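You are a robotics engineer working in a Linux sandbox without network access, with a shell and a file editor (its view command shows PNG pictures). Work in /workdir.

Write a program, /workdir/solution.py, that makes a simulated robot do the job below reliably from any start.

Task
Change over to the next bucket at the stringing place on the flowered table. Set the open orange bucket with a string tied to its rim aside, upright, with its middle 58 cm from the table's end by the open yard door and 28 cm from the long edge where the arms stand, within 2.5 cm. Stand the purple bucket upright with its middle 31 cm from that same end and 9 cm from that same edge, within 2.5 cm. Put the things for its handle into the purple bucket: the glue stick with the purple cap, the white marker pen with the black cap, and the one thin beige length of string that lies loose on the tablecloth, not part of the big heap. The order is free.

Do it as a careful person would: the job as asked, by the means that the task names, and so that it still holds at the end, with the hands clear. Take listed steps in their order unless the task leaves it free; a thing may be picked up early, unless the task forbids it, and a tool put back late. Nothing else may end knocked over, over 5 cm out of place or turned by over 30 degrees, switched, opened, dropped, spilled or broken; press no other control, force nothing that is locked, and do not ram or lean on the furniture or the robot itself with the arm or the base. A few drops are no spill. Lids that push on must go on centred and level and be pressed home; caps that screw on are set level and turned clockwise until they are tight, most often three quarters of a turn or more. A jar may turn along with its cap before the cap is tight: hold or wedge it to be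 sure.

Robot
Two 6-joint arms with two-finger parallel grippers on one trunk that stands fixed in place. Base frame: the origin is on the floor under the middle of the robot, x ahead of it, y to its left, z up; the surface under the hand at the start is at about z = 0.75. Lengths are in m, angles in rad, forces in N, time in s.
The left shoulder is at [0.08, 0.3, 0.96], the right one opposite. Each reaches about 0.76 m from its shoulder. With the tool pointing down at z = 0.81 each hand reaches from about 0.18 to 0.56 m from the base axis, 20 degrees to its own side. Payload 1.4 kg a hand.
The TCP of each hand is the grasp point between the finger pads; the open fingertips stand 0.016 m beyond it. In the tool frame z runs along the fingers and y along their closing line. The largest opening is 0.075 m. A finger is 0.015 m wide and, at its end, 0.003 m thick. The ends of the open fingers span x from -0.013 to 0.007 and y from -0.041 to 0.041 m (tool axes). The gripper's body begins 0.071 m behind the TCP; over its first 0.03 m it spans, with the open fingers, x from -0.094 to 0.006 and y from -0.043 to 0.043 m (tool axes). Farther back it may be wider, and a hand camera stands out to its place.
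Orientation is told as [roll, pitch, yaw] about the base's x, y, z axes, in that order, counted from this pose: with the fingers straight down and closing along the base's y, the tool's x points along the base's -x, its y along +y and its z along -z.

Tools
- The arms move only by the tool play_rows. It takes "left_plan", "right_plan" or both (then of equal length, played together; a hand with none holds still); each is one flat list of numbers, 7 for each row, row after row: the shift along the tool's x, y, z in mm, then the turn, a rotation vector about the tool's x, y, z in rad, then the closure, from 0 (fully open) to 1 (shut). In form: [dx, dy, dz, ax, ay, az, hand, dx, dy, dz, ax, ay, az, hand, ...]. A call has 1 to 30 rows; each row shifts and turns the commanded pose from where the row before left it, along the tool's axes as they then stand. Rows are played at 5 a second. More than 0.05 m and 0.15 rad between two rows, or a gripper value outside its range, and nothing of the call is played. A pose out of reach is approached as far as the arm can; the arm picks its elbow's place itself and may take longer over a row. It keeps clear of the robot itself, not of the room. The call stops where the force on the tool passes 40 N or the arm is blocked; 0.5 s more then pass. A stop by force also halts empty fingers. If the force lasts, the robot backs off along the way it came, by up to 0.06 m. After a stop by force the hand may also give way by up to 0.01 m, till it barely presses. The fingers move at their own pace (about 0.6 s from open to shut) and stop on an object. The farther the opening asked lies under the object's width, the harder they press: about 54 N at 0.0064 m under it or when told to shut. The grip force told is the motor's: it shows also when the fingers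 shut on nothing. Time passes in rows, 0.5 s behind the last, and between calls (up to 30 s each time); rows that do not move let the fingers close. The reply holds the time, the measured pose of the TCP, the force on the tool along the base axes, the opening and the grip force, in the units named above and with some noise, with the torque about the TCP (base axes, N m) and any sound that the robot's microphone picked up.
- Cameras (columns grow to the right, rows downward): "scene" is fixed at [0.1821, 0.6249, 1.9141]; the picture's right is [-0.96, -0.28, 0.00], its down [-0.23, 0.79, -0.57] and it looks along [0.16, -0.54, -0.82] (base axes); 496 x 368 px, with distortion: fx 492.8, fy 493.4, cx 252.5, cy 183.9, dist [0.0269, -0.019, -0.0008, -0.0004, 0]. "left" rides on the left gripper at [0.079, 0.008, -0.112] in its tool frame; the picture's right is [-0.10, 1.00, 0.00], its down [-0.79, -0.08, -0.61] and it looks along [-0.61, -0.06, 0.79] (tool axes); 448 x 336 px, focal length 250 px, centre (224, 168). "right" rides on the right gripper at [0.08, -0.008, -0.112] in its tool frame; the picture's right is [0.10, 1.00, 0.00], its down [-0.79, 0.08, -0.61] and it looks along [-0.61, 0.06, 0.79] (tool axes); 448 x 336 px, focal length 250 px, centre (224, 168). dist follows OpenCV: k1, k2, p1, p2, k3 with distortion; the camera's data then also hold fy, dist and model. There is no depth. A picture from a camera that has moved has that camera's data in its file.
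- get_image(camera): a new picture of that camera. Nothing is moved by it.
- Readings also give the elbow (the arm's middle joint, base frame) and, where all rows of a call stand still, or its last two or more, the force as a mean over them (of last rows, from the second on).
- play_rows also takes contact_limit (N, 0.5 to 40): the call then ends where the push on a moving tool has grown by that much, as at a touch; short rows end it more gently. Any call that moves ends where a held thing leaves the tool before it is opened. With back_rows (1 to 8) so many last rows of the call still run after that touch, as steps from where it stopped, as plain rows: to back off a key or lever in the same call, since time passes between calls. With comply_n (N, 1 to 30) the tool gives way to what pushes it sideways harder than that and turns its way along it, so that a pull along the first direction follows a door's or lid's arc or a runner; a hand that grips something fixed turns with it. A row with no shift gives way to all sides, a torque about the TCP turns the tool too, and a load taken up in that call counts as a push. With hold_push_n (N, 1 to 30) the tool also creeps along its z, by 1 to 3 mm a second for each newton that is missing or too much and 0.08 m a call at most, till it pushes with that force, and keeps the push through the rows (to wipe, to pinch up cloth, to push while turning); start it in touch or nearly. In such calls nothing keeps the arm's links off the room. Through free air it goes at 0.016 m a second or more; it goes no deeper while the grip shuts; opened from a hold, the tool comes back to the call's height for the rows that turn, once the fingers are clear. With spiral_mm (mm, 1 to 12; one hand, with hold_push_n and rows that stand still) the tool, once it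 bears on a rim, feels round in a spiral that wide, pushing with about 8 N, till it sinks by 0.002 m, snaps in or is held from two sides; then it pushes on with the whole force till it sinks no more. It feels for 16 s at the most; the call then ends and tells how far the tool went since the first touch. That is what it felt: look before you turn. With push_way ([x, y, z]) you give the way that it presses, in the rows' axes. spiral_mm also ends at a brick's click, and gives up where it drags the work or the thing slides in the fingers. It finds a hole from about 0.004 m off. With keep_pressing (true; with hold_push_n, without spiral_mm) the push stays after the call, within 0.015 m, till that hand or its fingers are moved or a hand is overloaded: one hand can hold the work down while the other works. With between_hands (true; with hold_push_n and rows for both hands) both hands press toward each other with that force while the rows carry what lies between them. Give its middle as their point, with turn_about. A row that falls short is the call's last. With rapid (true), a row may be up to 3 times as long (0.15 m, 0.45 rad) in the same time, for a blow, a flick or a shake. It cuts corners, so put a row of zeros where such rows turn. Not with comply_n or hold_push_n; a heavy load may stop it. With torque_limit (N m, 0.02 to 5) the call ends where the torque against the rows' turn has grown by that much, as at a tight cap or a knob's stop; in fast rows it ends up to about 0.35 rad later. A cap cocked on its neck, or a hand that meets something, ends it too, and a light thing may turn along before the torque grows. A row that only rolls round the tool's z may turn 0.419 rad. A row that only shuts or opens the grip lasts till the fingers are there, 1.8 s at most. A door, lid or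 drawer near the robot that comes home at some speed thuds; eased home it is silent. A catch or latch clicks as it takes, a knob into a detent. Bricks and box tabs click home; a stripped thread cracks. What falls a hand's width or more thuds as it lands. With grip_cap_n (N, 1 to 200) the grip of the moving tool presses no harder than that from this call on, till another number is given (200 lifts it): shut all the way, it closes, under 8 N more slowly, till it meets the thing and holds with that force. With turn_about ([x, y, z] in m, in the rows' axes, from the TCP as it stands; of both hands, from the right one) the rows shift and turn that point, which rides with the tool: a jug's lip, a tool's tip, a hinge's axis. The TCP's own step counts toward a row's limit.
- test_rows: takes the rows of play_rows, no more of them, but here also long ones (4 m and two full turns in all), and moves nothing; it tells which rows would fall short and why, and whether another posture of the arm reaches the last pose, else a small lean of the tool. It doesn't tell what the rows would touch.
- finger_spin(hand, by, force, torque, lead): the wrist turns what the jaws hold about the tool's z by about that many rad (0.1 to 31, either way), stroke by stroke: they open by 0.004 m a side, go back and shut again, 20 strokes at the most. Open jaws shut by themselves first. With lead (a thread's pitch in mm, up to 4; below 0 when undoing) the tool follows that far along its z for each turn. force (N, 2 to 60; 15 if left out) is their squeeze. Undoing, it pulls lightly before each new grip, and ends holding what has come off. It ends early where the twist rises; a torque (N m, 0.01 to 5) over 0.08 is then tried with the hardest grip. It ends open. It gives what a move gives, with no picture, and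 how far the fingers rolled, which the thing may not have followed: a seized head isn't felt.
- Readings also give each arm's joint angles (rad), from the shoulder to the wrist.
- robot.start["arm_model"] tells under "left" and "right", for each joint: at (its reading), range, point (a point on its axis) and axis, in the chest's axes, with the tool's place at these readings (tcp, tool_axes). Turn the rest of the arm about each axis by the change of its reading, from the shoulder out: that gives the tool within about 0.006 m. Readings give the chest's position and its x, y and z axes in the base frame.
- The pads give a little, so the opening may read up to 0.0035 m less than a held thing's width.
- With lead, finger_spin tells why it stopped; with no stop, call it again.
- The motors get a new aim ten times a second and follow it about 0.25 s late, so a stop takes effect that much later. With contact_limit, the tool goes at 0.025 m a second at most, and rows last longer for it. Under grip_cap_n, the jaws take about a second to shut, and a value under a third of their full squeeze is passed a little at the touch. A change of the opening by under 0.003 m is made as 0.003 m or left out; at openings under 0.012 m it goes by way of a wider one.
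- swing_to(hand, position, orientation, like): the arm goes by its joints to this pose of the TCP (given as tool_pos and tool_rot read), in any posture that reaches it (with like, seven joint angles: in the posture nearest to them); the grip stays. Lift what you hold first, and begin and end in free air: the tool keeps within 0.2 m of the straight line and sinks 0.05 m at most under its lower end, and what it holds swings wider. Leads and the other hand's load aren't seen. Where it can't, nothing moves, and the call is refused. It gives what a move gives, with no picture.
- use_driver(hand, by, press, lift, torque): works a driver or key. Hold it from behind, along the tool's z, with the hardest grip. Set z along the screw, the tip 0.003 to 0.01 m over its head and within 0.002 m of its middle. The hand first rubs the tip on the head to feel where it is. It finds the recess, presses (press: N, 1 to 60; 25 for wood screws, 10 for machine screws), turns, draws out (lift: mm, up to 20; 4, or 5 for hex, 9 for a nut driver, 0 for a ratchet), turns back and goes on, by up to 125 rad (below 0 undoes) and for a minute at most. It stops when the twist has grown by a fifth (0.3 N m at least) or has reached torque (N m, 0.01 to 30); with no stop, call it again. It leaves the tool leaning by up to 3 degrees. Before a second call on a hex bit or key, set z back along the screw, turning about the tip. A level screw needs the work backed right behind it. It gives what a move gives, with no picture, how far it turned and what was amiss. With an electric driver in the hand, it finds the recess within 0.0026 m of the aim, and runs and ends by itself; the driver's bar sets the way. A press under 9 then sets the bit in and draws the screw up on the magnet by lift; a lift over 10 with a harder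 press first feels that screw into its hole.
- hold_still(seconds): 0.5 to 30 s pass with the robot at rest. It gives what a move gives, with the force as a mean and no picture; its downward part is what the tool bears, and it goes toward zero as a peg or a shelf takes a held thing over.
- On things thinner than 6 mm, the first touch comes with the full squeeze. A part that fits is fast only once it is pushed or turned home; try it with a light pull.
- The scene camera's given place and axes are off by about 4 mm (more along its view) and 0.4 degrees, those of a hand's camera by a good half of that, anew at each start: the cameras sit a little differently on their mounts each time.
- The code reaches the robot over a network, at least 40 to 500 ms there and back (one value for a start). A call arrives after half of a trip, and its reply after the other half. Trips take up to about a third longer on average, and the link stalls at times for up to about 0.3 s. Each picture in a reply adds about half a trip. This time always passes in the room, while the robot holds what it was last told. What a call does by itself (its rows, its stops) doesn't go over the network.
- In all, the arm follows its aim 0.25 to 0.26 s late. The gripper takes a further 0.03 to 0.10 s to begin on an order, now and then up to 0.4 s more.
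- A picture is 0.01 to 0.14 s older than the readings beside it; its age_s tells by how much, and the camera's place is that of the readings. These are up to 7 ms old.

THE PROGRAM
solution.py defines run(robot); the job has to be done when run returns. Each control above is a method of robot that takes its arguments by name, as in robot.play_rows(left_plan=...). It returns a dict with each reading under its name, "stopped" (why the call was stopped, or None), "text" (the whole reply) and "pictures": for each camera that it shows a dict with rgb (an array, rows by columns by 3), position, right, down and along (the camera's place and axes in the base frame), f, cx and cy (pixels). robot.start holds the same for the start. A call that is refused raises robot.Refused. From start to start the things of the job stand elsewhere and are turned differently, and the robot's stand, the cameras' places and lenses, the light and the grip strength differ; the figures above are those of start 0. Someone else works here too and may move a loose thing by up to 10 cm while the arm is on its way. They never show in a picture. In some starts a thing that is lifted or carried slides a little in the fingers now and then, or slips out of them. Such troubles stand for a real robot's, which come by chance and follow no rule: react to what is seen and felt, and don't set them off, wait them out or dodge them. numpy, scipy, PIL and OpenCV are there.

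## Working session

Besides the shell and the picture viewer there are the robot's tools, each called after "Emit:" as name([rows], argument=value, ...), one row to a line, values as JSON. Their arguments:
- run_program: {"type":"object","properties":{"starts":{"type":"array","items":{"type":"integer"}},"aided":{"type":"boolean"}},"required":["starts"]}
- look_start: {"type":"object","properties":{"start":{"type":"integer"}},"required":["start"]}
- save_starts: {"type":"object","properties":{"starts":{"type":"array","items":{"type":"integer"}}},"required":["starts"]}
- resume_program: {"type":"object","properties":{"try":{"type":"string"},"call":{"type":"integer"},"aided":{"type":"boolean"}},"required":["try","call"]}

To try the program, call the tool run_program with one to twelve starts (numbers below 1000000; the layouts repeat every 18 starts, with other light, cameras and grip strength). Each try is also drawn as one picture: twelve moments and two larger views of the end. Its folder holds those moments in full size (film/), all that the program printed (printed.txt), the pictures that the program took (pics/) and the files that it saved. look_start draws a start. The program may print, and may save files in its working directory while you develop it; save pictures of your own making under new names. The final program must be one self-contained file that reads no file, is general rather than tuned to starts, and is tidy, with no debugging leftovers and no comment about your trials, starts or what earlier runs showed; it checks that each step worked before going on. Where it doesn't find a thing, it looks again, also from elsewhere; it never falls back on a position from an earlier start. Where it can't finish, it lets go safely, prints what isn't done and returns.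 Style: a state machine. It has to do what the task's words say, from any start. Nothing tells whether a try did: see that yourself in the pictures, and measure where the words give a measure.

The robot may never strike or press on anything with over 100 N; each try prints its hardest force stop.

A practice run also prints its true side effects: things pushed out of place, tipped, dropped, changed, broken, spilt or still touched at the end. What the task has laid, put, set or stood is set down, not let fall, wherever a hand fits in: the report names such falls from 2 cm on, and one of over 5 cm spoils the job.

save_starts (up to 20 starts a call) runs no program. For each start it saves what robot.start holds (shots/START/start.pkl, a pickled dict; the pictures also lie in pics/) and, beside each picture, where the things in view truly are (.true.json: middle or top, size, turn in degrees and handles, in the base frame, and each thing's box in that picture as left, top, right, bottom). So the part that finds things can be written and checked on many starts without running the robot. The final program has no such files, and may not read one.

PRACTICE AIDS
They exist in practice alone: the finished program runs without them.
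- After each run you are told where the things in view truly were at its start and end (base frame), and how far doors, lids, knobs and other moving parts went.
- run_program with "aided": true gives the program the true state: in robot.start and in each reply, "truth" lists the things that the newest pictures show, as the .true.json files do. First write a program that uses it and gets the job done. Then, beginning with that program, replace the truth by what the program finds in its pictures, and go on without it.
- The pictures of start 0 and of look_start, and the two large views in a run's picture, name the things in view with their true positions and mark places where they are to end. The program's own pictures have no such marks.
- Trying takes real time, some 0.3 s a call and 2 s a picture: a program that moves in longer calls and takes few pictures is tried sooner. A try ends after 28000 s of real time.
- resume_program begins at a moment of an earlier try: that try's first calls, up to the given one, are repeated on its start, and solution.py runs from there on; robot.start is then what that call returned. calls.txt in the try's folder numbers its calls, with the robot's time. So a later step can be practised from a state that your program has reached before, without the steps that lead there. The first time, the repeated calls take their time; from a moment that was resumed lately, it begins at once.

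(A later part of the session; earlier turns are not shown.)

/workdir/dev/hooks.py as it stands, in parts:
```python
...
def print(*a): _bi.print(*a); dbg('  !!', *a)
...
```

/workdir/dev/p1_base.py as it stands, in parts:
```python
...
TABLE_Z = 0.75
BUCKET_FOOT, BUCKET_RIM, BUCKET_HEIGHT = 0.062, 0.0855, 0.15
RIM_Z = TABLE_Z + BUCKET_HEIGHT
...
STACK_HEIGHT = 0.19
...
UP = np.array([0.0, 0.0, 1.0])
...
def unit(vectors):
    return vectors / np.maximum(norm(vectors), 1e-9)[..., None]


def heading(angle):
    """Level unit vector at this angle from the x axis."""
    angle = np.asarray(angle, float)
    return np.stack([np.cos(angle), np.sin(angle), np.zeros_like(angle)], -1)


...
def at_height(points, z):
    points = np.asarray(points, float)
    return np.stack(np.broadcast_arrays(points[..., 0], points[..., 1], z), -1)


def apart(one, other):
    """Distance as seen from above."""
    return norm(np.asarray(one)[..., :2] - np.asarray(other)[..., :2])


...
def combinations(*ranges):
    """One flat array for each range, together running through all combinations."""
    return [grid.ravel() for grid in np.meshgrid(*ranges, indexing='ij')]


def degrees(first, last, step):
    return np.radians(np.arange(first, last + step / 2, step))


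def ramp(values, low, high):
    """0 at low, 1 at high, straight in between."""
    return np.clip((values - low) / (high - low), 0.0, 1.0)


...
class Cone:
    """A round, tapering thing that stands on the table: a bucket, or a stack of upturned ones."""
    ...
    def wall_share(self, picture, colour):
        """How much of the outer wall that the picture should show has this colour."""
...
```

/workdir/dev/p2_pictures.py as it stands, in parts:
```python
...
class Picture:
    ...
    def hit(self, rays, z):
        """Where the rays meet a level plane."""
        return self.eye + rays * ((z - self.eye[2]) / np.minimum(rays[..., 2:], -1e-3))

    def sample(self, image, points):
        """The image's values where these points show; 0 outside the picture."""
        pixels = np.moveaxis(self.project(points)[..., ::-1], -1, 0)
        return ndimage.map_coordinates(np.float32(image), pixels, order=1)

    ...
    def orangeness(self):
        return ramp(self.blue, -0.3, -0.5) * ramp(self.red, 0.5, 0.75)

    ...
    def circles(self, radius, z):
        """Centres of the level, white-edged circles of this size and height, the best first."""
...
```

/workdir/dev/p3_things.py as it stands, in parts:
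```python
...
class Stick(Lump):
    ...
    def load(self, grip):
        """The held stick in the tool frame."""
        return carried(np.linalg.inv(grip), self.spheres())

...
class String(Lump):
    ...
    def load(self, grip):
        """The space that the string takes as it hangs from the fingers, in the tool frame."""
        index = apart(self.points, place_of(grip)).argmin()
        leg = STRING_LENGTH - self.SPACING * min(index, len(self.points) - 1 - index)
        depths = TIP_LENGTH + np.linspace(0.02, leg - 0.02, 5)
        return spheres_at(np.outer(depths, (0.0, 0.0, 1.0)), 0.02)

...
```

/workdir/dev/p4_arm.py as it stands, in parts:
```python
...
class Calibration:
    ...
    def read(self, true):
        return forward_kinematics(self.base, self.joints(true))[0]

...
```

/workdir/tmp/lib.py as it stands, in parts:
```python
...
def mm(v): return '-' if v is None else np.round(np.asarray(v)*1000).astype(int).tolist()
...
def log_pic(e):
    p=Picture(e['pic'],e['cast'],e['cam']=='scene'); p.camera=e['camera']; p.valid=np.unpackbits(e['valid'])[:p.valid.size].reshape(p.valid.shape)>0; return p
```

```bash
cd /workdir; cat dev/p5_job.py
```

```text
# ----------------------------------------------------------------------------- state machine

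class State(Enum):
    SURVEY = auto()
    CHOOSE = auto()
    REACH_BUCKET = auto()
    GRIP_BUCKET = auto()
    CARRY_BUCKET = auto()
    SET_BUCKET_DOWN = auto()
    FIND_ITEM = auto()
    REACH_ITEM = auto()
    GRIP_ITEM = auto()
    CARRY_ITEM = auto()
    STOW_ITEM = auto()
    CHECK_ITEM = auto()
    RECOVER = auto()
    INSPECT = auto()
    FINISH = auto()
    DONE = auto()


class Job:
    """Each state is the method of its name; it checks its own work and returns the next state."""

    MAX_ATTEMPTS = 8
    MAX_STEPS = 260
    WELL_PLACED = 0.011
    HOVER = 0.06

    # Side, x, y and yaw in degrees of the first looks along the table; the later ones are spares.
    SURVEY_VIEWS = (('right', 0.38, -0.33, 65), ('right', 0.39, -0.13, -70),
                    ('left', 0.43, 0.22, 25), ('left', 0.37, 0.21, 85),
                    ('left', 0.4, 0.2, -75), ('right', 0.42, -0.1, 30),
                    ('left', 0.44, 0.3, 60), ('left', 0.34, 0.15, 60), ('left', 0.4, 0.42, 90))

    def __init__(self, robot):
        self.link = Link(robot)
        self.arms = [Arm(self.link, side) for side in ('left', 'right')]
        self.room = Room()
        self.arm = None
        self.thing = None
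        self.plan = NO_PLAN
        self.holding = False
        self.attempts = Counter()
        self.set_down = {}
        self.pickup = self.lost = None
        self.released = NO_SPHERES
        self.last_place = {}
        self.may_carry_on = False

    def run(self):
        state, steps = State.SURVEY, 0
        while state is not State.DONE:
            steps += 1
            if steps > self.MAX_STEPS and state is State.CHOOSE:
                state = State.FINISH
            try:
                state = getattr(self, state.name.lower())()
            except Setback as setback:
                print(f'{state.name}: {setback}')
                failed_again = state is State.RECOVER or steps > self.MAX_STEPS
                state = State.FINISH if failed_again else State.RECOVER

    # Moving about and looking.

    def use(self, arm):
        """Lets one arm work, with the other one out of its way."""
        if self.arm not in (None, arm):
            self.arm.travel(self.arm.rest, self.room.obstacles())
        self.arm = arm

    def look(self):
        picture = self.arm.look(self.room.cloth)
        return picture, self.room.find_buckets(picture)

    def views_of(self, target, count, height=RIM_Z + 0.035):
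        """Pictures of the target from different sides, each with the buckets that it shows."""
        eyes = []
        for _ in range(count):
            arms = [self.arm] if self.holding else self.arms
            plan = plan_view(arms, self.room, target, eyes, height)
            if not plan.arm:
                return
            self.use(plan.arm)
            self.arm.travel(plan.poses, self.room.obstacles())
            if not self.holding:
                self.arm.set_gap(FULL_GAP)
            picture, buckets = self.look()
            eyes.append(picture.eye)
            yield picture, buckets

    def overview(self):
        self.use(None)
        picture = self.link.picture('scene')
        return picture, self.room.find_buckets(picture)

    def search(self, near):
        """Pictures of where a thing was, then of the whole table, nearest parts first."""
        if near is not None:
            yield from self.views_of(near, 2)
        yield self.overview()
        spots = [self.room.table.point(place)
                 for place in zip(*combinations((0.07, 0.22, 0.38), np.arange(0.1, 0.95, 0.16)))]
        origin = self.room.table.point(PURPLE_PLACE) if near is None else near
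        for spot in sorted(spots, key=lambda spot: apart(spot, origin)):
            yield from self.views_of(spot, 1, TABLE_Z + STACK_HEIGHT + 0.035)

    def find_bucket(self, bucket):
        near = None if bucket.centre is None else at_height(bucket.centre, RIM_Z - 0.05)
        if not any(bucket in buckets for _, buckets in self.search(near)):
            self.attempts[bucket] = self.MAX_ATTEMPTS
            raise Setback(f'the {bucket.name} is not seen standing on the table')

    def begin(self, thing):
        self.thing = thing
        self.attempts[thing] += 1
        return State.REACH_BUCKET if isinstance(thing, Bucket) else State.FIND_ITEM

    def may_try(self, thing):
        return self.attempts[thing] < self.MAX_ATTEMPTS

    # What to do next.

    def survey(self):
        room = self.room
        for arm in self.arms:
            lifted = arm.raised(arm.pose, place_of(arm.rest)[2])
            arm.follow([lifted], 0.03)
            arm.travel(arm.rest, [])
        room.study(self.link.picture('scene'))
        pictures = []
        for number, (side, x, y, yaw) in enumerate(self.SURVEY_VIEWS):
            if number >= 4 and room.table.corner is not None and all(
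                    bucket.centre is not None for bucket in room.buckets):
                break
            self.use(next(arm for arm in self.arms if arm.side == side))
            view = make_pose((x, y, TABLE_Z + 0.245), attitude(np.radians(yaw)))
            self.arm.travel(self.arm.raised(view, 0.0), room.obstacles())
            picture = self.arm.look(room.cloth)
            if self.arm.calibration.done:
                room.study(picture)
                pictures.append(picture)
        if room.table.corner is None:
            return State.FINISH
        room.heap.fit(room.table)
        for bucket in room.buckets:
            if bucket.centre is None:
                self.find_bucket(bucket)
        for item in room.items:
            any(item.find(picture, room) for picture in pictures)
        return State.CHOOSE

    def choose(self):
        """First both buckets are moved, then the items fetched, then the buckets set exactly."""
        room = self.room
        if room.table.corner is None or any(bucket.centre is None for bucket in room.buckets):
            return State.FINISH
        astray = [bucket for bucket in room.buckets
                  if room.miss(bucket) > self.WELL_PLACED and self.may_try(bucket)]
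        for bucket in astray:
            if bucket not in self.set_down or apart(bucket.centre, self.set_down[bucket]) > 0.03:
                return self.begin(bucket)
        for item in room.items:
            if item not in room.stowed and self.may_try(item):
                return self.begin(item)
        if astray:
            return self.begin(min(astray, key=self.attempts.get))
        return State.INSPECT

    def grip_among(self, item, *things):
        """The best grip at the item if only these of the things that can be moved were there."""
        room = self.room
        obstacles = room.obstacles(*room.items, *room.buckets) + list(things)
        return plan_grip(self.arms, room, item, obstacles)

    def space_to_leave(self, bucket):
        """Spheres round what the bucket would hinder: grips at items, the purple bucket's way."""
        room, spheres = self.room, [NO_SPHERES]
        at_place = bucket.moved_to(room.table.point(bucket.place))
        for item in filter(self.may_try, room.loose_items()):
            free = self.grip_among(item)
            if self.grip_among(item, bucket, at_place).cost > free.cost + 1.2:
                poses = column_above(free.poses, (0.0, 0.04, 0.08))
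                spheres.append(free.arm.spheres(poses, item.gap).reshape(-1, 4))
        if bucket is room.orange and room.purple not in self.set_down:
            way = np.linspace(room.purple.centre, room.table.point(PURPLE_PLACE), 8)
            spheres.append(spheres_at(at_height(way, RIM_Z), BUCKET_RIM - 0.015))
        return np.concatenate(spheres)

    # Moving a bucket.

    def reach_bucket(self):
        room, bucket = self.room, self.thing
        keep_free = self.space_to_leave(bucket)
        for looks in range(5):
            way = plan_way(room, bucket, keep_free)
            self.plan = NO_PLAN if way is None else plan_carry(self.arms, room, bucket, way)
            if not self.plan.arm or apart(way[0], way[-1]) < 0.005:
                self.set_down[bucket] = bucket.centre
                raise Setback(f'there is no clear way for the {bucket.name}')
            hover = shifted(self.plan.poses[0], self.HOVER * UP)
            if looks and self.is_at(hover):
                return State.GRIP_BUCKET
            self.use(self.plan.arm)
            self.arm.travel(hover, room.obstacles())
            self.arm.set_gap(bucket.gap)
            if bucket not in self.look()[1]:
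                self.find_bucket(bucket)
        raise Setback(f'the {bucket.name} is not where it was seen')

    def is_at(self, pose):
        miss = difference(self.plan.arm.pose, pose)
        return self.arm is self.plan.arm and norm(miss[:3]) < 0.03 and norm(miss[3:]) < 0.3

    def grip_bucket(self):
        arm, grip = self.arm, self.plan.poses[0]
        arm.follow([shifted(grip, 0.045 * UP)])
        arm.settle(shifted(grip, 0.042 * UP), 0.004)
        if arm.feel_down(place_of(grip)[2], 0.003) > 0.012:
            raise Setback(f'the fingers met something above the {self.thing.name}')
        arm.settle(grip, 0.003)
        self.close_on_thing(grip)
        return State.CARRY_BUCKET

    def close_on_thing(self, grip):
        self.arm.set_gap(0.0)
        self.holding, self.pickup, self.may_carry_on = True, grip, False
        self.check_hold()

    def has_hold(self):
        """The opening tells whether a bucket or a stick is between the fingers."""
        return self.holding and self.arm.gap >= self.thing.least_gap

    def check_hold(self):
        if not self.has_hold():
            raise Setback(f'the {self.thing.name} is not between the fingers')

    def carry_bucket(self):
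        arm, bucket = self.arm, self.thing
        poses = shifted(self.plan.poses, bucket.LIFT * UP)
        grip_to_centre = carried(np.linalg.inv(arm.pose), bucket.centre[None])
        try:
            arm.follow(poses[:1], 0.012)
            arm.settle(poses[0], 0.008)
            self.check_hold()
            arm.follow(poses[1:], 0.02)
            self.check_hold()
        finally:
            bucket.centre = at_height(carried(arm.pose, grip_to_centre)[0], TABLE_Z)
        return State.SET_BUCKET_DOWN

    def set_bucket_down(self):
        arm, bucket, end = self.arm, self.thing, self.plan.poses[-1]
        arm.follow([shifted(end, 0.018 * UP)], 0.01)
        arm.settle(shifted(end, 0.018 * UP), 0.003)
        arm.feel_down(place_of(end)[2], 0.008)
        self.let_go(bucket.gap)
        arm.follow([shifted(end, self.HOVER * UP)], 0.015)
        if bucket not in self.look()[1]:
            self.find_bucket(bucket)
        self.set_down[bucket] = bucket.centre
        return State.CHOOSE

    def let_go(self, gap):
        self.arm.set_gap(gap)
        self.holding, self.arm.load = False, NO_SPHERES

    # Fetching an item.

    def find_item(self):
        room, item = self.room, self.thing
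        near = self.last_place.get(item) if item.centre is None else item.centre
        item.centre = None
        for picture, buckets in self.search(near):
            if item.find(picture, room):
                if norm(item.centre - picture.eye) < 0.42 or any(
                        item.find(closer, room) for closer, _ in self.views_of(item.centre, 1)):
                    return State.REACH_ITEM
                item.centre = None
            if not picture.is_overview and room.purple in buckets and (
                    room.find_in_bucket(item, picture)):
                return State.CHOOSE
        self.attempts[item] += self.MAX_ATTEMPTS // 2
        raise Setback(f'the {item.name} is not seen on the table')

    def hindrance(self, item):
        """A bucket or another item that had better be taken out of the way of the item's grip."""
        free = self.grip_among(item)
        for other in filter(self.may_try, (*self.room.buckets, *self.room.loose_items())):
            if other not in (item, self.room.string) and self.attempts[item, other] < 2:
                if self.grip_among(item, other).cost > free.cost + 2.0:
                    self.attempts[item, other] += 1
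                    return other
        return None

    def reach_item(self):
        room, item = self.room, self.thing
        for looks in range(4):
            self.plan = plan_grip(self.arms, room, item, room.obstacles(item), 4.0 if looks else 0.5)
            hover = self.plan.arm and shifted(self.plan.poses, self.HOVER * UP)
            if looks and self.plan.arm and self.is_at(hover):
                return State.GRIP_ITEM
            other = self.hindrance(item)
            if other is not None:
                return self.begin(other)
            if not self.plan.arm:
                raise Setback(f'there is no room to grip the {item.name}')
            self.use(self.plan.arm)
            self.arm.travel(shifted(hover, 0.0 if item.upright else 0.04 * UP), room.obstacles())
            self.arm.set_gap(item.gap)
            picture, _ = self.look()
            if not (item.find(picture, room, partly=True) or item.find(picture, room)):
                item.failed_grips.append(self.plan.poses)
                raise Setback(f'the {item.name} is not where it was seen')
            if not item.upright:
                self.arm.follow([hover])
        raise Setback(f'the {item.name} does not stay in its place')

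    def grip_item(self):
        arm, item, grip = self.arm, self.thing, self.plan.poses
        near = shifted(grip, (0.04 if item.upright else 0.025) * UP)
        arm.follow([near], 0.015)
        arm.settle(near)
        if arm.feel_down(place_of(grip)[2], 0.002 if item.upright else 0.018) > 0.012:
            raise Setback(f'the fingers met something above the {item.name}')
        if item.upright:
            arm.settle(grip)
        elif item is self.room.string:
            arm.set_gap(0.014)
            arm.press(8.0)
        self.close_on_thing(grip)
        arm.load = item.load(make_pose(at_height(place_of(arm.pose), place_of(grip)[2]),
                                       axes_of(arm.pose)))
        lift = max(0.045, TABLE_Z - lowest(carried(grip, arm.load)))
        arm.follow([shifted(grip, 0.045 * UP), arm.raised(grip, place_of(grip)[2] + lift)], 0.012)
        self.check_hold()
        if item is self.room.string and item.stayed_behind(self.look()[0], self.room, place_of(grip)):
            raise Setback(f'the {item.name} still lies on the table')
        item.centre, self.may_carry_on = None, True
        return State.CARRY_ITEM

    def carry_item(self):
        arm, item, room = self.arm, self.thing, self.room
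        confirmed = False
        for _ in range(4):
            self.plan = plan_release(arm, item, room)
            if self.plan.cost > 8 + 3 * len(item.failed_grips):
                self.may_carry_on = False
                raise Setback(f'the {item.name} can not be set into the bucket as it is held')
            arm.travel(self.plan.poses[0], room.obstacles(), 0.025)
            self.check_hold()
            if confirmed:
                return State.STOW_ITEM
            expected = room.purple.centre
            if not (room.purple in self.look()[1]
                    or room.purple in room.find_buckets(self.link.picture('scene'))
                    or any(room.purple in seen for _, seen in self.views_of(expected, 2))):
                self.may_carry_on, self.lost = False, room.purple
                raise Setback('the purple bucket is not where it was seen')
            confirmed = apart(room.purple.centre, expected) < 0.02
        raise Setback('the purple bucket does not stay in its place')

    def stow_item(self):
        arm, item = self.arm, self.thing
        above, inside, release = self.plan.poses
        arm.settle(above, 0.005)
        arm.follow([inside], 0.012)
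        arm.settle(inside, 0.003)
        arm.follow([shifted(release, 0.025 * UP)], 0.01)
        arm.settle(shifted(release, 0.025 * UP), 0.003)
        if arm.feel_down(place_of(release)[2], 0.003 if item is self.room.string else 0.015) > 0.02:
            raise Setback(f'the {item.name} met something above the floor of the bucket')
        self.check_hold()
        self.released = carried(arm.pose, arm.load) if isinstance(item, Stick) else NO_SPHERES
        self.let_go(arm.gap + 0.014)
        arm.follow([inside, shifted(inside, 0.05 * UP)], 0.012)
        return State.CHECK_ITEM

    def check_item(self):
        room, item = self.room, self.thing
        for picture, buckets in self.views_of(at_height(room.purple.centre, FLOOR_Z), 3):
            if room.purple in buckets and room.find_in_bucket(item, picture, self.released):
                return State.CHOOSE
        raise Setback(f'the {item.name} is not seen in the bucket')

    # After a setback, and at the end.

    def put_down(self):
        """Sets down what the hand still holds: a bucket where it is, an item near where it was."""
        arm, thing = self.arm, self.thing
        if self.has_hold():
            if not isinstance(thing, Bucket):
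                spot = plan_put_back(arm, self.room, thing, self.pickup)
                arm.travel(shifted(spot, self.HOVER * UP), self.room.obstacles(thing), 0.025)
            arm.feel_down(place_of(self.pickup)[2], 0.006)
        self.let_go(max(arm.gap + 0.014, 0.03))

    def recover(self):
        arm, thing = self.arm, self.thing
        if arm is None:
            return State.CHOOSE
        if self.has_hold() and self.may_carry_on:
            self.may_carry_on = False
            return State.CARRY_ITEM
        if self.holding and not isinstance(thing, Bucket):
            thing.failed_grips.append(self.pickup)
        self.put_down()
        self.last_place[thing] = at_height(place_of(arm.pose), TABLE_Z)
        arm.follow([arm.raised(arm.pose, min(place_of(arm.pose)[2] + 0.08, RIM_Z + 0.06))], 0.015)
        self.overview()
        lost, self.lost = self.lost or thing, None
        if isinstance(lost, Bucket) and self.may_try(lost):
            self.find_bucket(lost)
        return State.CHOOSE

    def inspect(self):
        """A last look at both buckets, with the hands clear."""
        room = self.room
        _, seen = self.overview()
        for bucket in room.buckets:
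            if bucket not in seen and self.may_try(bucket):
                self.find_bucket(bucket)
        if any(room.miss(bucket) > 1.5 * self.WELL_PLACED and self.may_try(bucket)
               for bucket in room.buckets):
            return State.CHOOSE
        return State.FINISH

    def finish(self):
        room = self.room
        try:
            if self.holding:
                self.put_down()
            self.use(None)
        except Setback as setback:
            print(f'The arm stays where it is: {setback}')
        undone = [f'the {item.name} is not in the purple bucket'
                  for item in room.items if item not in room.stowed]
        undone += [f'the {bucket.name} is not at its place' for bucket in room.buckets
                   if room.table.corner is None or bucket.centre is None
                   or room.miss(bucket) > PLACE_TOLERANCE]
        print('Not done: ' + '; '.join(undone) + '.' if undone else 'The job is done.')
        return State.DONE


def run(robot):
    Job(robot).run()
```

```bash
cd /workdir; cat dev/hooks.py; cat tmp/lib.py tmp/ed.py tmp/show.sh tmp/t_v.py tmp/ev.py tmp/t_fb.py
```

```text
# ---- development hooks
import pickle as _pk, time as _tm, builtins as _bi, traceback as _tb
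_dbg = open('dbg.txt', 'w'); _log = []; _J = {}
def dbg(*a): _bi.print(*a, file=_dbg, flush=True)
def print(*a): _bi.print(*a); dbg('  !!', *a)
def mm(v): return '-' if v is None else np.round(np.asarray(v) * 1000).astype(int).tolist()
def dg(v): return np.round(np.degrees(v), 1).tolist()
def att_of(P):
    R = axes_of(P); return dg(Rotation.from_matrix(R @ FINGERS_DOWN).as_euler('xyz')[::-1] * (1, -1, 1))
_NAMES = {'paper bucket with a string': 'O', 'paper bucket': 'P', 'glue stick': 'G', 'marker pen': 'M', 'stray string': 'S'}
def _picture(self, camera, reply=None, _f=Link.picture):
    fresh = reply is None
    reply = reply or self.robot.get_image(camera=camera)
    p = _f(self, camera, reply)
    if fresh:
        _log.append(dict(cam=camera, pic=reply['pictures'][camera], state={k: v for k, v in self.readings.items() if k not in ('pictures', 'text', 'truth')}, truth=reply.get('truth'), tag=_J.get('state'), obj=p))
        dbg('  pic', len(_log) - 1, camera, ' '.join(f"{_NAMES[t['name']]}{mm(t['centre'])}t{t.get('tilt')}" for t in reply.get('truth') or [] if t['name'] in _NAMES and t.get('tilt') != 180).replace(', ', ','))
    return p
Link.picture = _picture
def _play(self, _f=Link.play, **a):
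    _J['calls'] = _J.get('calls', 0) + 1; r = _f(self, **a)
    if r: dbg('  stop:', r.split('; the commanded')[0].replace('the force on the tool changed by as much as was asked', 'touch'), a.get('contact_limit'))
    return r
Link.play = _play
def _look(self, cloth, _f=Arm.look):
    o = self.calibration.offsets.copy(); g = self.pose; p = _f(self, cloth); e = difference(self.read_pose, self.pose); n = difference(g, self.pose)
    dbg('   at', mm(place_of(self.pose)), att_of(self.pose), 'err', mm(e[:3]), dg(e[3:]), 'NOREG' if (o == self.calibration.offsets).all() else ('new', mm(n[:3]), dg(norm(n[3:]))))
    return p
Arm.look = _look
def _feel(self, z, beyond, _f=Arm.feel_down):
    T = [(mm(place_of(self.pose)[2] - z), self.link.readings[self.side + '_force'][2])]
    def sh(*a, **k):
        r = Arm.shift(self, *a, **k); T.append((mm(place_of(self.pose)[2] - z), self.link.readings[self.side + '_force'][2])); return r
    self.shift = sh
    try: r = _f(self, z, beyond)
    finally: del self.shift
    dbg('   feel', mm(r), 'at', mm(place_of(self.pose)), ' '.join(f'{a}/{b}' for a, b in T)); return r
Arm.feel_down = _feel
def _fb(self, picture, _f=Room.find_buckets):
    r = _f(self, picture); _dbg.write('   sees ' + ''.join(b.name[0] for b in r) + '|'); return r
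Room.find_buckets = _fb
def _summary(j):
    r = j.room
    return ' '.join(f'{n}{mm(t.centre)}' for n, t in zip('OPSMG', r.buckets + r.items)).replace(', ', ',')
for _s in State:
    if _s is State.DONE: continue
    def _wrap(self, _f=getattr(Job, _s.name.lower()), _n=_s.name):
        _J['state'] = _n; t = _tm.process_time()
        dbg(_n, getattr(self.thing, 'name', ''), 't', self.link.readings['clock'])
        try: return _f(self)
        finally:
            if _n == 'SURVEY': dbg('   corner', mm(self.room.table.corner), dg(self.room.table.yaw), 'stacks', [mm(s.centre) for s in self.room.stacks], 'heap', len(self.room.heap.balls))
            if _n in ('SURVEY', 'SET_BUCKET_DOWN', 'FIND_ITEM', 'REACH_ITEM', 'INSPECT', 'RECOVER', 'REACH_BUCKET'): dbg('   ', _summary(self), 'cpu', round(_tm.process_time() - t, 1))
            if _n in ('REACH_BUCKET', 'REACH_ITEM', 'CARRY_ITEM') and self.plan.arm:
                P = self.plan.poses.reshape(-1, 4, 4)
                dbg('   plan', round(self.plan.cost, 2), self.plan.arm.side, *[(mm(place_of(p)), att_of(p)) for p in (P[(0, -1), :] if len(P) > 1 else P)])
            if _n.startswith(('GRIP', 'CARRY')): dbg('   gap', self.arm.gap)
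    setattr(Job, _s.name.lower(), _wrap)
def _aplay(self, aims, _f=Arm.play):
    r = _f(self, aims); d = difference(self.aim, self.read_pose)
    extra = [l for l in self.link.readings['text'].split('\n') if l.strip() and l.split(':')[0] not in self.link.readings and not l.startswith(('truth', 'left', 'right', 'chest'))]
    extra = [l for l in extra if not __import__('re').fullmatch(r'(played|Played|done|ok).{0,25}', l)]
    if norm(d[:3]) > 0.016 or norm(d[3:]) > 0.08 or extra: dbg('   play', _J.get('calls'), self.side, 'off', mm(d[:3]), dg(norm(d[3:])), 'aim', mm(place_of(self.aim)), att_of(self.aim), '|'.join(extra)[:300])
    return r
Arm.play = _aplay
def run(robot):
    job = Job(robot)
    try: job.run()
    except Exception: dbg(_tb.format_exc()); _bi.print(_tb.format_exc()[-600:])
    for e in _log:
        p = e.pop('obj'); e['camera'] = p.camera; e['valid'] = np.packbits(p.valid); e['cast'] = p.cast
    r = job.room
    _pk.dump(dict(start=robot.start, log=_log, corner=r.table.corner, yaw=r.table.yaw, stacks=[s.centre for s in r.stacks], heap=r.heap.balls), open('log.pkl', 'wb'))
def _press(self, force, _f=Arm.press):
    a = self.push; _f(self, force); dbg('   press', a, '->', self.push, 'friction', self.friction, mm(place_of(self.pose)))
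Arm.press = _press
import sys,time,pickle,glob,json; sys.path.insert(0,'tmp')
for f in('p1_base','p2_pictures','p3_things','p4_arm','p5_job'):
    try: exec(open(f'/workdir/dev/{f}.py').read())
    except FileNotFoundError: pass
C0=(0,0,4.8)
def rp(st,h): return make_pose(st[h+'_tool_pos'],Rotation.from_euler('xyz',st[h+'_tool_rot']).as_matrix()@FINGERS_DOWN)
def old_log(d):
    L=pickle.load(open('runs/'+d+'/log.pkl','rb')); cm=ClothMap()
    for e in L['log'][::-1]:
        if e['cam']=='scene': cm.add(Picture(e['pic'],C0),np.zeros(e['pic']['rgb'].shape[:2],bool)); break
    M={h:Mount(np.linalg.inv(rp(L['start'],h))@Picture(L['start']['pictures'][h],C0).camera) for h in('left','right')}
    err={h:np.zeros(6) for h in M}
    for e in L['log']:
        h=e['cam']; p=Picture(e['pic'],C0)
        if h!='scene':
            read=p.camera@np.linalg.inv(M[h].given); gap=e['state'][h+'_finger_gap']
            if gap>0.07: M[h].learn(p,gap)
            M[h].mask_hand(p,gap)
            T=cm.locate(p,nudged(read,err[h]),np.repeat((0.004,0.015) if err[h].any() else (0.012,0.06),3),M[h].pose)
            if T is not None: err[h]=difference(read,T)
            p.camera=nudged(read,err[h])@M[h].pose
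        yield e,p
class Fake:
    class Refused(Exception): pass
    def __init__(s,start): s.start=start
def job_for(n=7):
    st=pickle.load(open(f'/workdir/shots/{n}/start.pkl','rb'))
    return Job(Fake(st))
def mm(v): return '-' if v is None else np.round(np.asarray(v)*1000).astype(int).tolist()
def att_of(P): return np.round(np.degrees(Rotation.from_matrix(axes_of(P)@FINGERS_DOWN).as_euler('xyz')[::-1]*(1,-1,1)),1).tolist()
def job_from(d,line=None):
    import re
    L=pickle.load(open(d+'/log.pkl','rb')); j=Job(Fake(L['start'])); r=j.room
    r.table.corner=L['corner']; r.table.yaw=L['yaw']; r.heap.balls=L['heap']
    r.stacks=[Cone(c,BUCKET_RIM+0.005,BUCKET_FOOT,STACK_HEIGHT) for c in L['stacks']]
    for n,v in re.findall(r'([OPSGM])\[([-0-9,]+)\]',line or ''):
        t=dict(zip('OPSMG',r.buckets+r.items))[n]; t.centre=np.array(eval(v))/1000
        if n=='S': t.points=t.centre+np.outer(np.linspace(-.1,.1,21),[1,0,0])
        if n=='G': t.axis=UP
        if n=='M': t.axis=np.array([1.,0,0])
    return j,r,L
def log_pic(e):
    p=Picture(e['pic'],e['cast'],e['cam']=='scene'); p.camera=e['camera']; p.valid=np.unpackbits(e['valid'])[:p.valid.size].reshape(p.valid.shape)>0; return p
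def sub(f,a,b):
    s=open(f).read(); assert s.count(a)==1,(f,a,s.count(a)); open(f,'w').write(s.replace(a,b))
p1,p2,p3,p4,p5=('/workdir/dev/'+n+'.py' for n in('p1_base','p2_pictures','p3_things','p4_arm','p5_job'))
hk='/workdir/dev/hooks.py'
#!/bin/sh
# show.sh RUN PATTERN N width [skip]  -- truths are printed only when changed
python - "$@" <<'P'
import sys,re
a=sys.argv[1:]; L=open(f'/workdir/runs/{a[0]}/dbg.txt').read().replace('tNone','').replace(', ',',').replace(',750]',']').split('\n')
last={}; out=[]
for l in L:
    if 'pic ' in l:
        def f(m):
            k,v=m.group(1),m.group(2); same=last.get(k)==v; last[k]=v; return '' if same else m.group(0)
        l=re.sub(r' ([OPSGM])(\[[-\d,]+\](?:t\d+)?)',f,l)
    l=re.sub(r" err \[.*?\] \[.*?\]",'',l).replace("('new',",'(').replace('   sees ','=').replace('.0,',',').replace('.0]',']')
    l=re.sub(r' cpu [\d.]+','',l); l=re.sub(r' +',' ',l)
    if l.startswith(' at ') and out: out[-1]+=l
    elif not l.startswith('CHOOSE'): out.append(l)
idx=[i for i,l in enumerate(out) if re.search(a[1],l)]; i=idx[int(a[4]) if len(a)>4 else 0]
for l in out[i:i+int(a[2])]: print(l[:int(a[3]) if len(a)>3 else 200])
P
exec(open('/workdir/tmp/lib.py').read())
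d=sys.argv[1]; j,r,L=job_from(d); ims=[]
for i in map(int,sys.argv[2:]):
    e=L['log'][i]; p=log_pic(e); im=np.ascontiguousarray(e['pic']['rgb'])[:336,:448].copy()
    if 'heap' in __import__('os').environ:
        for b in r.heap.balls:
            cv2.polylines(im,[np.int32(p.project(b[:3]+b[3]*heading(degrees(0,340,20))))],True,(0,255,0),1)
    cv2.putText(im,str(i),(4,16),0,.6,(255,255,0),2); ims.append(im)
while len(ims)%3 and len(ims)>3: ims.append(ims[0]*0)
cv2.imwrite('tmp/v.png',np.vstack([np.hstack(ims[k:k+3]) for k in range(0,len(ims),3)])[...,::-1])
import pickle,sys,glob,numpy as np,re
for d in sorted(sum([glob.glob('runs/'+a+'*') for a in sys.argv[1:]],[])):
    L=pickle.load(open(d+'/log.pkl','rb')); S={t['name']:t for t in L['start']['truth'] if t.get('tilt')!=180}
    n=int(d.split('start')[1]); P0=[t for e in L['log'][:6] for t in e['truth'] if t['name']=='marker pen']
    ex,ey=np.array(P0[0]['centre'][:2])+(-.07,.57)
    E={}
    for e in L['log']: E.update({t['name']:t for t in e['truth'] if t.get('tilt')!=180})
    o=np.array(E['paper bucket with a string']['centre'][:2])-(ex+.28,ey-.58); pc=np.array(E['paper bucket']['centre']); p=pc[:2]-(ex+.09,ey-.31)
    txt=open(d+'/dbg.txt').read()
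    print(d[5:],'L%d'%(n%18),'corner',np.round(1000*(L['corner'][:2]-(ex,ey))).astype(int),'O',np.round(o*1000).astype(int),'P',np.round(p*1000).astype(int),*[f"{k[0]}:{1000*np.linalg.norm((np.array(E[k]['centre'])-pc)[:2]):.0f}/{E[k]['centre'][2]*1000:.0f}" for k in('stray string','marker pen','glue stick')],'moves',txt.count('\nGRIP_BUCKET'),'rel',re.findall(r'plan ([\d.]+) \w+ .*\n   gap 0\.0[12]\d*\nSTOW',txt))
exec(open('/workdir/tmp/lib.py').read())
L=pickle.load(open(sys.argv[1]+'/log.pkl','rb')); r=Room()
print('stacks',mm(L['stacks']))
for i,e in enumerate(L['log'][:int(sys.argv[2])]):
    p=Picture(e['pic'],e['cast']); p.camera=e['camera']; p.valid=np.unpackbits(e['valid'])[:p.valid.size].reshape(p.valid.shape)>0
    print(i,e['cam'],[(mm(c[:2]),round(float(unit(at_height(c,RIM_Z)-p.eye)[2]),2),[round(float(b.moved_to(c).wall_share(p,b.colour(p))),2) for b in r.buckets]) for c in p.circles(BUCKET_RIM,RIM_Z)],'S',[mm(c[:2]) for c in p.circles(BUCKET_FOOT,TABLE_Z+STACK_HEIGHT)])
```

```bash
cd /workdir; python tmp/t_fb.py runs/014_start28 10; python tmp/t_v.py runs/014_start28 0 1 2 3 4 5; sh tmp/show.sh 014_start28 SURVEY 40 220
```

```text
stacks []
0 scene [([323, 17], -0.79, [0.43, 0.0]), ([498, 57], -0.88, [0.0, 0.91]), ([460, 266], -0.91, [0.0, 0.0]), ([123, -130], -0.67, [0.0, 0.0])] S [[466, 248], [182, -312]]
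1 right [] S []
2 right [] S []
3 left [([481, 50], -0.72, [0.0, 0.28]), ([485, 248], -0.81, [0.0, 0.0]), ([382, 431], -0.65, [0.0, 0.0])] S [[449, 238], [378, 378], [461, 84]]
4 left [([750, 369], -0.41, [0.22, 0.0]), ([490, 256], -0.76, [0.49, 0.0])] S [[462, 240], [668, 329]]
5 left [([480, 258], -0.86, [0.0, 0.0])] S [[450, 245]]
6 left [([490, 276], -0.71, [0.0, 0.0]), ([331, 353], -0.61, [0.0, 0.0])] S [[465, 246], [344, 300]]
7 left [([480, 256], -0.87, [0.0, 0.0])] S [[451, 246]]
8 left [([491, 276], -0.7, [0.0, 0.0]), ([332, 351], -0.61, [0.0, 0.0])] S [[466, 245], [344, 300]]
9 left [([480, 256], -0.87, [0.0, 0.0])] S [[451, 245]]
SURVEY t 0.0
 pic 0 scene O[315,10,826]t0 P[490,50,825]t0 G[218,-200,798]t0 M[281,-129,759]t0 S[287,321,751]
=op| pic 1 right at [384,-324,995] [61.1,0.4,-2.3] ([5,6,1],3.8)
=| pic 2 right at [389,-134,997] [-69.7,0.6,0.2] ([1,-2,1],0.4)
=| pic 3 left at [429,221,995] [25,3.5,-2.4] NOREG
 pic 4 left at [374,213,993] [86.3,0.3,0.5] ([2,4,-1],1.6)
=o| corner [204,447] 0.2 stacks [] heap 50
 O[490,256] P[498,57] S[284,311] M[289,-122,759] G[225,-191,798]
REACH_BUCKET orange bucket t 45.2
 pic 5 left at [412,236,952] [95.5,-19.9,-11] ([3,3,3],0.7)
=o| pic 6 left at [404,235,947] [99.3,-0.6,-11.5] ([0,0,0],0.1)
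=o| pic 7 left at [412,251,955] [98,-19.3,-12.1] ([0,0,0],0.1)
=o| pic 8 left at [404,237,947] [99.4,-0.2,-11.7] ([0,1,0],0.1)
=o| pic 9 left at [412,250,953] [98,-19.1,-12] ([0,0,0],0.1)
=o| O[480,256] P[498,57] S[284,311] M[289,-122,759] G[225,-191,798]
 plan 1.72 left ([412,251,890],[97.8,-19.6,-11.7]) ([581,163,890],[89.4,-19.6,-11.7])
 !! REACH_BUCKET: the orange bucket is not where it was seen
RECOVER orange bucket t 77.7
 pic 10 scene
=po| pic 11 left at [471,283,991] [104.8,-14.5,-0.6] ([0,0,1],0.2)
=o| O[475,252] P[498,57] S[284,311] M[289,-122,759] G[225,-191,798]
REACH_BUCKET orange bucket t 90.9
 pic 12 left at [400,232,947] [98.5,-0.2,-11.6] ([0,1,0],0.1)
=o| pic 13 left at [412,251,953] [98.5,-19.3,-11.7] ([0,0,0],0.0)
=o| pic 14 left at [407,238,947] [99.7,-0.1,-12.2] ([0,1,0],0.1)
=o| pic 15 left at [413,250,954] [97.9,-19.2,-11.9] ([0,0,0],0.0)
=o| O[481,257] P[498,57] S[284,311] M[289,-122,759] G[225,-191,798]
 plan 1.7 left ([401,235,890],[95.2,-19.6,-11.7]) ([579,165,890],[89.6,-19.6,-11.7])
GRIP_BUCKET orange bucket t 109.5
 feel 42 at [433,212,932] 53/14.9 51/18.2 47/23.2 43/22.7 42/24.3
 gap 0.0459
 !! GRIP_BUCKET: the fingers met something above the orange bucket
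RECOVER orange bucket t 121.6
 pic 16 scene
=po| pic 17 left at [293,21,987] [-164.4,-14.4,-0.5] ([1,2,-4],0.8)
=o| O[320,18] P[498,56] S[284,311] M[289,-122,759] G[225,-191,798]
REACH_BUCKET orange bucket t 146.7
 pic 18 right at [261,-42,950] [-39.4,-0.1,11.4] ([0,-1,0],0.1)
=op| O[323,16] P[496,55] S[284,311] M[289,-122,759] G[225,-191,798]
 plan 0.09 right ([264,-41,887],[-39.7,-0,11]) ([482,-218,887],[-80.2,-0,11])
```

View /workdir/tmp/v.png

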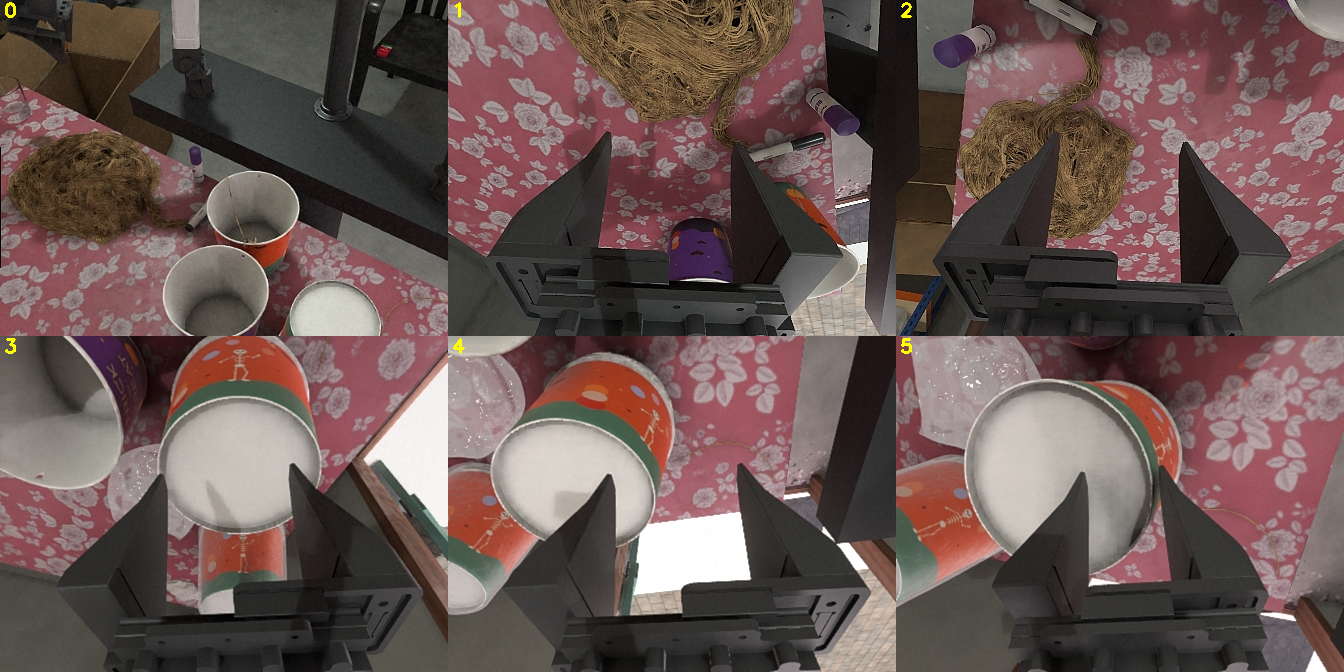

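```bash
cd /workdir; cat > tmp/t_g.py <<'E'
exec(open('/workdir/tmp/lib.py').read())
import multiprocessing as mp
def green(p): return ramp(p.red,-0.05,-0.2)
def band(p,c,radius,z,flare):
    angle,d=combinations(degrees(0,355,5),np.linspace(0.008,0.024,4))
    pts=at_height(c+(radius+flare*d)[:,None]*heading(angle),z-d)
    facing=(unit(p.eye-pts)*(heading(angle)+flare*UP)).sum(-1)>0.12
    v=p.sample(p.valid,pts[facing]).sum()
    return p.sample(green(p)*p.valid,pts[facing]).sum()/max(facing.sum(),30), v/max(facing.sum(),30)
def bright(p,c,radius,z):
    angle,r=combinations(degrees(0,345,15),np.linspace(0.1,0.85,5)*radius)
    pts=at_height(c+r[:,None]*heading(angle),z); ok=p.sample(p.valid,pts)>0.9
    g=p.sample(p.light-p.red,pts)[ok]
    return np.percentile(g,[10,50,90]) if len(g) else np.zeros(3)
def work(d):
    L=pickle.load(open(d+'/log.pkl','rb')); out=[]
    T={}
    for e in L['log']:
        for t in e['truth'] or []:
            if t.get('tilt')==180: T[tuple(np.round(t['centre'][:2],2))]=t
    ST=[np.array(t['centre']) for t in T.values()]
    B={}
    for i,e in enumerate(L['log']):
        for t in e['truth'] or []:
            if t['name'].startswith('paper bucket') and t.get('tilt')!=180: B[t['name']]=np.array(t['centre'])
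        p=log_pic(e)
        for kind,(R,z,fl) in (('S',(BUCKET_FOOT,TABLE_Z+STACK_HEIGHT,0.157)),('R',(BUCKET_RIM,RIM_Z,-0.157))):
            for c in p.circles(R,z):
                sight=unit(at_height(c,z)-p.eye)
                ds=min([apart(p.hit(sight,TABLE_Z+STACK_HEIGHT),s) for s in ST]+[9]); db=min([apart(p.hit(sight,RIM_Z),b) for b in B.values()]+[9])
                lab='stack' if ds<0.03 else 'bucket' if db<0.03 else 'other'
                out.append((d[5:],i,e['cam'],kind,lab,mm(c[:2]),*band(p,c,R,z,fl),bright(p,c,R,z),Cone(c,BUCKET_RIM+0.005,BUCKET_FOOT,STACK_HEIGHT).wall_share(p,p.orangeness())))
    return out,[(d[5:],mm(s)) for s in ST]
with mp.Pool(4) as P: R=P.map(work,sorted(glob.glob('runs/01[246]*')))
pickle.dump(sum([r[0] for r in R],[]),open('tmp/g.pkl','wb')); print([r[1] for r in R][:6])
E
nproc; time python tmp/t_g.py
```

```text
2
[[('012_start0', [556, 139, 824])], [('012_start1', [455, 238, 840]), ('012_start1', [702, 350, 840])], [('012_start12', [505, 138, 840]), ('012_start12', [506, 139, 824])], [('012_start14', [505, 238, 865]), ('012_start14', [506, 239, 824])], [('012_start2', [556, 189, 824])], [('012_start7', [505, 138, 840]), ('012_start7', [506, 139, 824])]]
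real	4m25.493s
user	7m52.366s
sys	0m11.724s
```

```bash
cd /workdir; cat > tmp/t_g2.py <<'E'
import pickle,numpy as np
G=pickle.load(open('tmp/g.pkl','rb'))
q=lambda a: np.round(np.percentile(a,[0,5,25,50,75,95,100]),2).tolist() if len(a) else None
for kind in 'SR':
  for cam in (True,False):
    for lab in('stack','bucket','other'):
        X=[g for g in G if g[3]==kind and (g[2]=='scene')==cam and g[4]==lab]
        print(kind,'scene' if cam else 'hand',lab,len(X)); 
        if X: print('    band',q([g[6] for g in X]),'\n    p10',q([g[8][0] for g in X]),'\n    p50',q([g[8][1] for g in X]),'\n    spread',q([g[8][2]-g[8][0] for g in X]), '\n    orange',q([g[9] for g in X]))
E
python tmp/t_g2.py
```

```text
S scene stack 67
    band [0.0, 0.01, 0.17, 0.32, 0.47, 0.59, 0.63] 
    p10 [-0.01, 0.04, 0.22, 0.28, 0.33, 0.44, 0.53] 
    p50 [0.11, 0.21, 0.31, 0.34, 0.4, 0.49, 0.54] 
    spread [0.0, 0.02, 0.07, 0.08, 0.11, 0.21, 0.38] 
    orange [0.01, 0.09, 0.16, 0.53, 0.62, 0.7, 0.7]
S scene bucket 4
    band [0.0, 0.0, 0.0, 0.0, 0.0, 0.0, 0.0] 
    p10 [-0.37, -0.34, -0.24, -0.18, -0.14, -0.07, -0.06] 
    p50 [-0.1, -0.08, -0.02, 0.01, 0.06, 0.17, 0.2] 
    spread [0.31, 0.32, 0.34, 0.41, 0.5, 0.53, 0.54] 
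    orange [0.34, 0.34, 0.34, 0.35, 0.37, 0.37, 0.37]
S scene other 109
    band [0.0, 0.0, 0.0, 0.0, 0.0, 0.18, 0.2] 
    p10 [-1.66, -1.41, -0.73, -0.4, -0.01, 0.1, 0.37] 
    p50 [-1.37, -1.05, -0.67, -0.32, 0.13, 0.21, 0.39] 
    spread [0.03, 0.05, 0.1, 0.15, 0.3, 0.78, 1.14] 
    orange [0.0, 0.0, 0.0, 0.0, 0.0, 0.0, 0.42]
S hand stack 92
    band [0.0, 0.0, 0.31, 0.54, 0.69, 0.82, 0.87] 
    p10 [-0.96, -0.15, 0.01, 0.2, 0.29, 0.44, 0.61] 
    p50 [0.01, 0.08, 0.23, 0.37, 0.43, 0.53, 0.63] 
    spread [0.03, 0.04, 0.11, 0.18, 0.28, 0.46, 1.38] 
    orange [0.0, 0.01, 0.24, 0.41, 0.56, 0.67, 0.8]
S hand bucket 245
    band [0.0, 0.0, 0.0, 0.0, 0.0, 0.0, 0.0] 
    p10 [-1.46, -1.12, -0.8, -0.53, -0.12, 0.12, 0.45] 
    p50 [-0.77, -0.55, -0.37, -0.14, 0.11, 0.25, 0.53] 
    spread [0.07, 0.13, 0.31, 0.72, 0.87, 1.22, 1.55] 
    orange [0.0, 0.0, 0.0, 0.0, 0.0, 0.09, 0.19]
S hand other 144
    band [0.0, 0.0, 0.0, 0.0, 0.02, 0.27, 0.44] 
    p10 [-1.9, -1.06, -0.74, -0.36, 0.07, 0.4, 0.73] 
    p50 [-0.81, -0.48, -0.23, 0.14, 0.33, 0.58, 0.74] 
    spread [0.01, 0.05, 0.21, 0.56, 0.77, 1.29, 1.92] 
    orange [0.0, 0.0, 0.0, 0.0, 0.0, 0.11, 0.34]
R scene stack 36
    band [0.0, 0.0, 0.0, 0.0, 0.0, 0.19, 0.55] 
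    p10 [-0.78, -0.77, -0.68, -0.58, -0.35, -0.08, -0.07] 
    p50 [0.1, 0.17, 0.27, 0.31, 0.38, 0.4, 0.4] 
    spread [0.25, 0.36, 0.75, 0.9, 1.0, 1.09, 1.1] 
    orange [0.09, 0.13, 0.38, 0.59, 0.62, 0.68, 0.69]
R scene bucket 131
    band [0.0, 0.0, 0.0, 0.0, 0.0, 0.0, 0.0] 
    p10 [-1.35, -1.11, -0.79, -0.63, -0.38, -0.2, -0.1] 
    p50 [-0.67, -0.51, -0.35, -0.29, -0.15, 0.01, 0.14] 
    spread [0.13, 0.2, 0.45, 0.6, 0.77, 1.05, 1.27] 
    orange [0.0, 0.0, 0.0, 0.01, 0.31, 0.43, 0.47]
R scene other 76
    band [0.0, 0.0, 0.0, 0.0, 0.0, 0.0, 0.02] 
    p10 [-1.65, -1.52, -0.94, -0.4, -0.17, -0.01, 0.03] 
    p50 [-1.29, -1.0, -0.73, -0.06, 0.14, 0.35, 0.47] 
    spread [0.09, 0.12, 0.16, 0.26, 0.43, 1.0, 1.12] 
    orange [0.0, 0.0, 0.0, 0.0, 0.0, 0.15, 0.66]
R hand stack 89
    band [0.0, 0.0, 0.09, 0.61, 0.87, 1.0, 1.0] 
    p10 [-1.07, -0.3, -0.02, 0.07, 0.21, 0.37, 0.61] 
    p50 [-0.03, 0.07, 0.23, 0.35, 0.42, 0.52, 0.63] 
    spread [0.03, 0.09, 0.19, 0.28, 0.37, 0.72, 1.49] 
    orange [0.0, 0.02, 0.17, 0.32, 0.39, 0.52, 0.62]
R hand bucket 391
    band [0.0, 0.0, 0.0, 0.0, 0.0, 0.0, 0.0] 
    p10 [-1.55, -1.2, -0.86, -0.63, -0.25, 0.1, 0.45] 
    p50 [-0.75, -0.58, -0.4, -0.17, 0.06, 0.21, 0.53] 
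    spread [0.1, 0.13, 0.44, 0.75, 0.88, 1.32, 1.59] 
    orange [0.0, 0.0, 0.0, 0.0, 0.01, 0.5, 0.7]
R hand other 66
    band [0.0, 0.0, 0.0, 0.0, 0.01, 0.44, 0.54] 
    p10 [-2.42, -0.93, -0.38, -0.02, 0.16, 0.56, 0.73] 
    p50 [-0.94, -0.6, 0.15, 0.3, 0.42, 0.69, 0.9] 
    spread [0.01, 0.02, 0.17, 0.33, 0.59, 1.05, 2.49] 
    orange [0.0, 0.0, 0.0, 0.0, 0.0, 0.18, 0.59]
```

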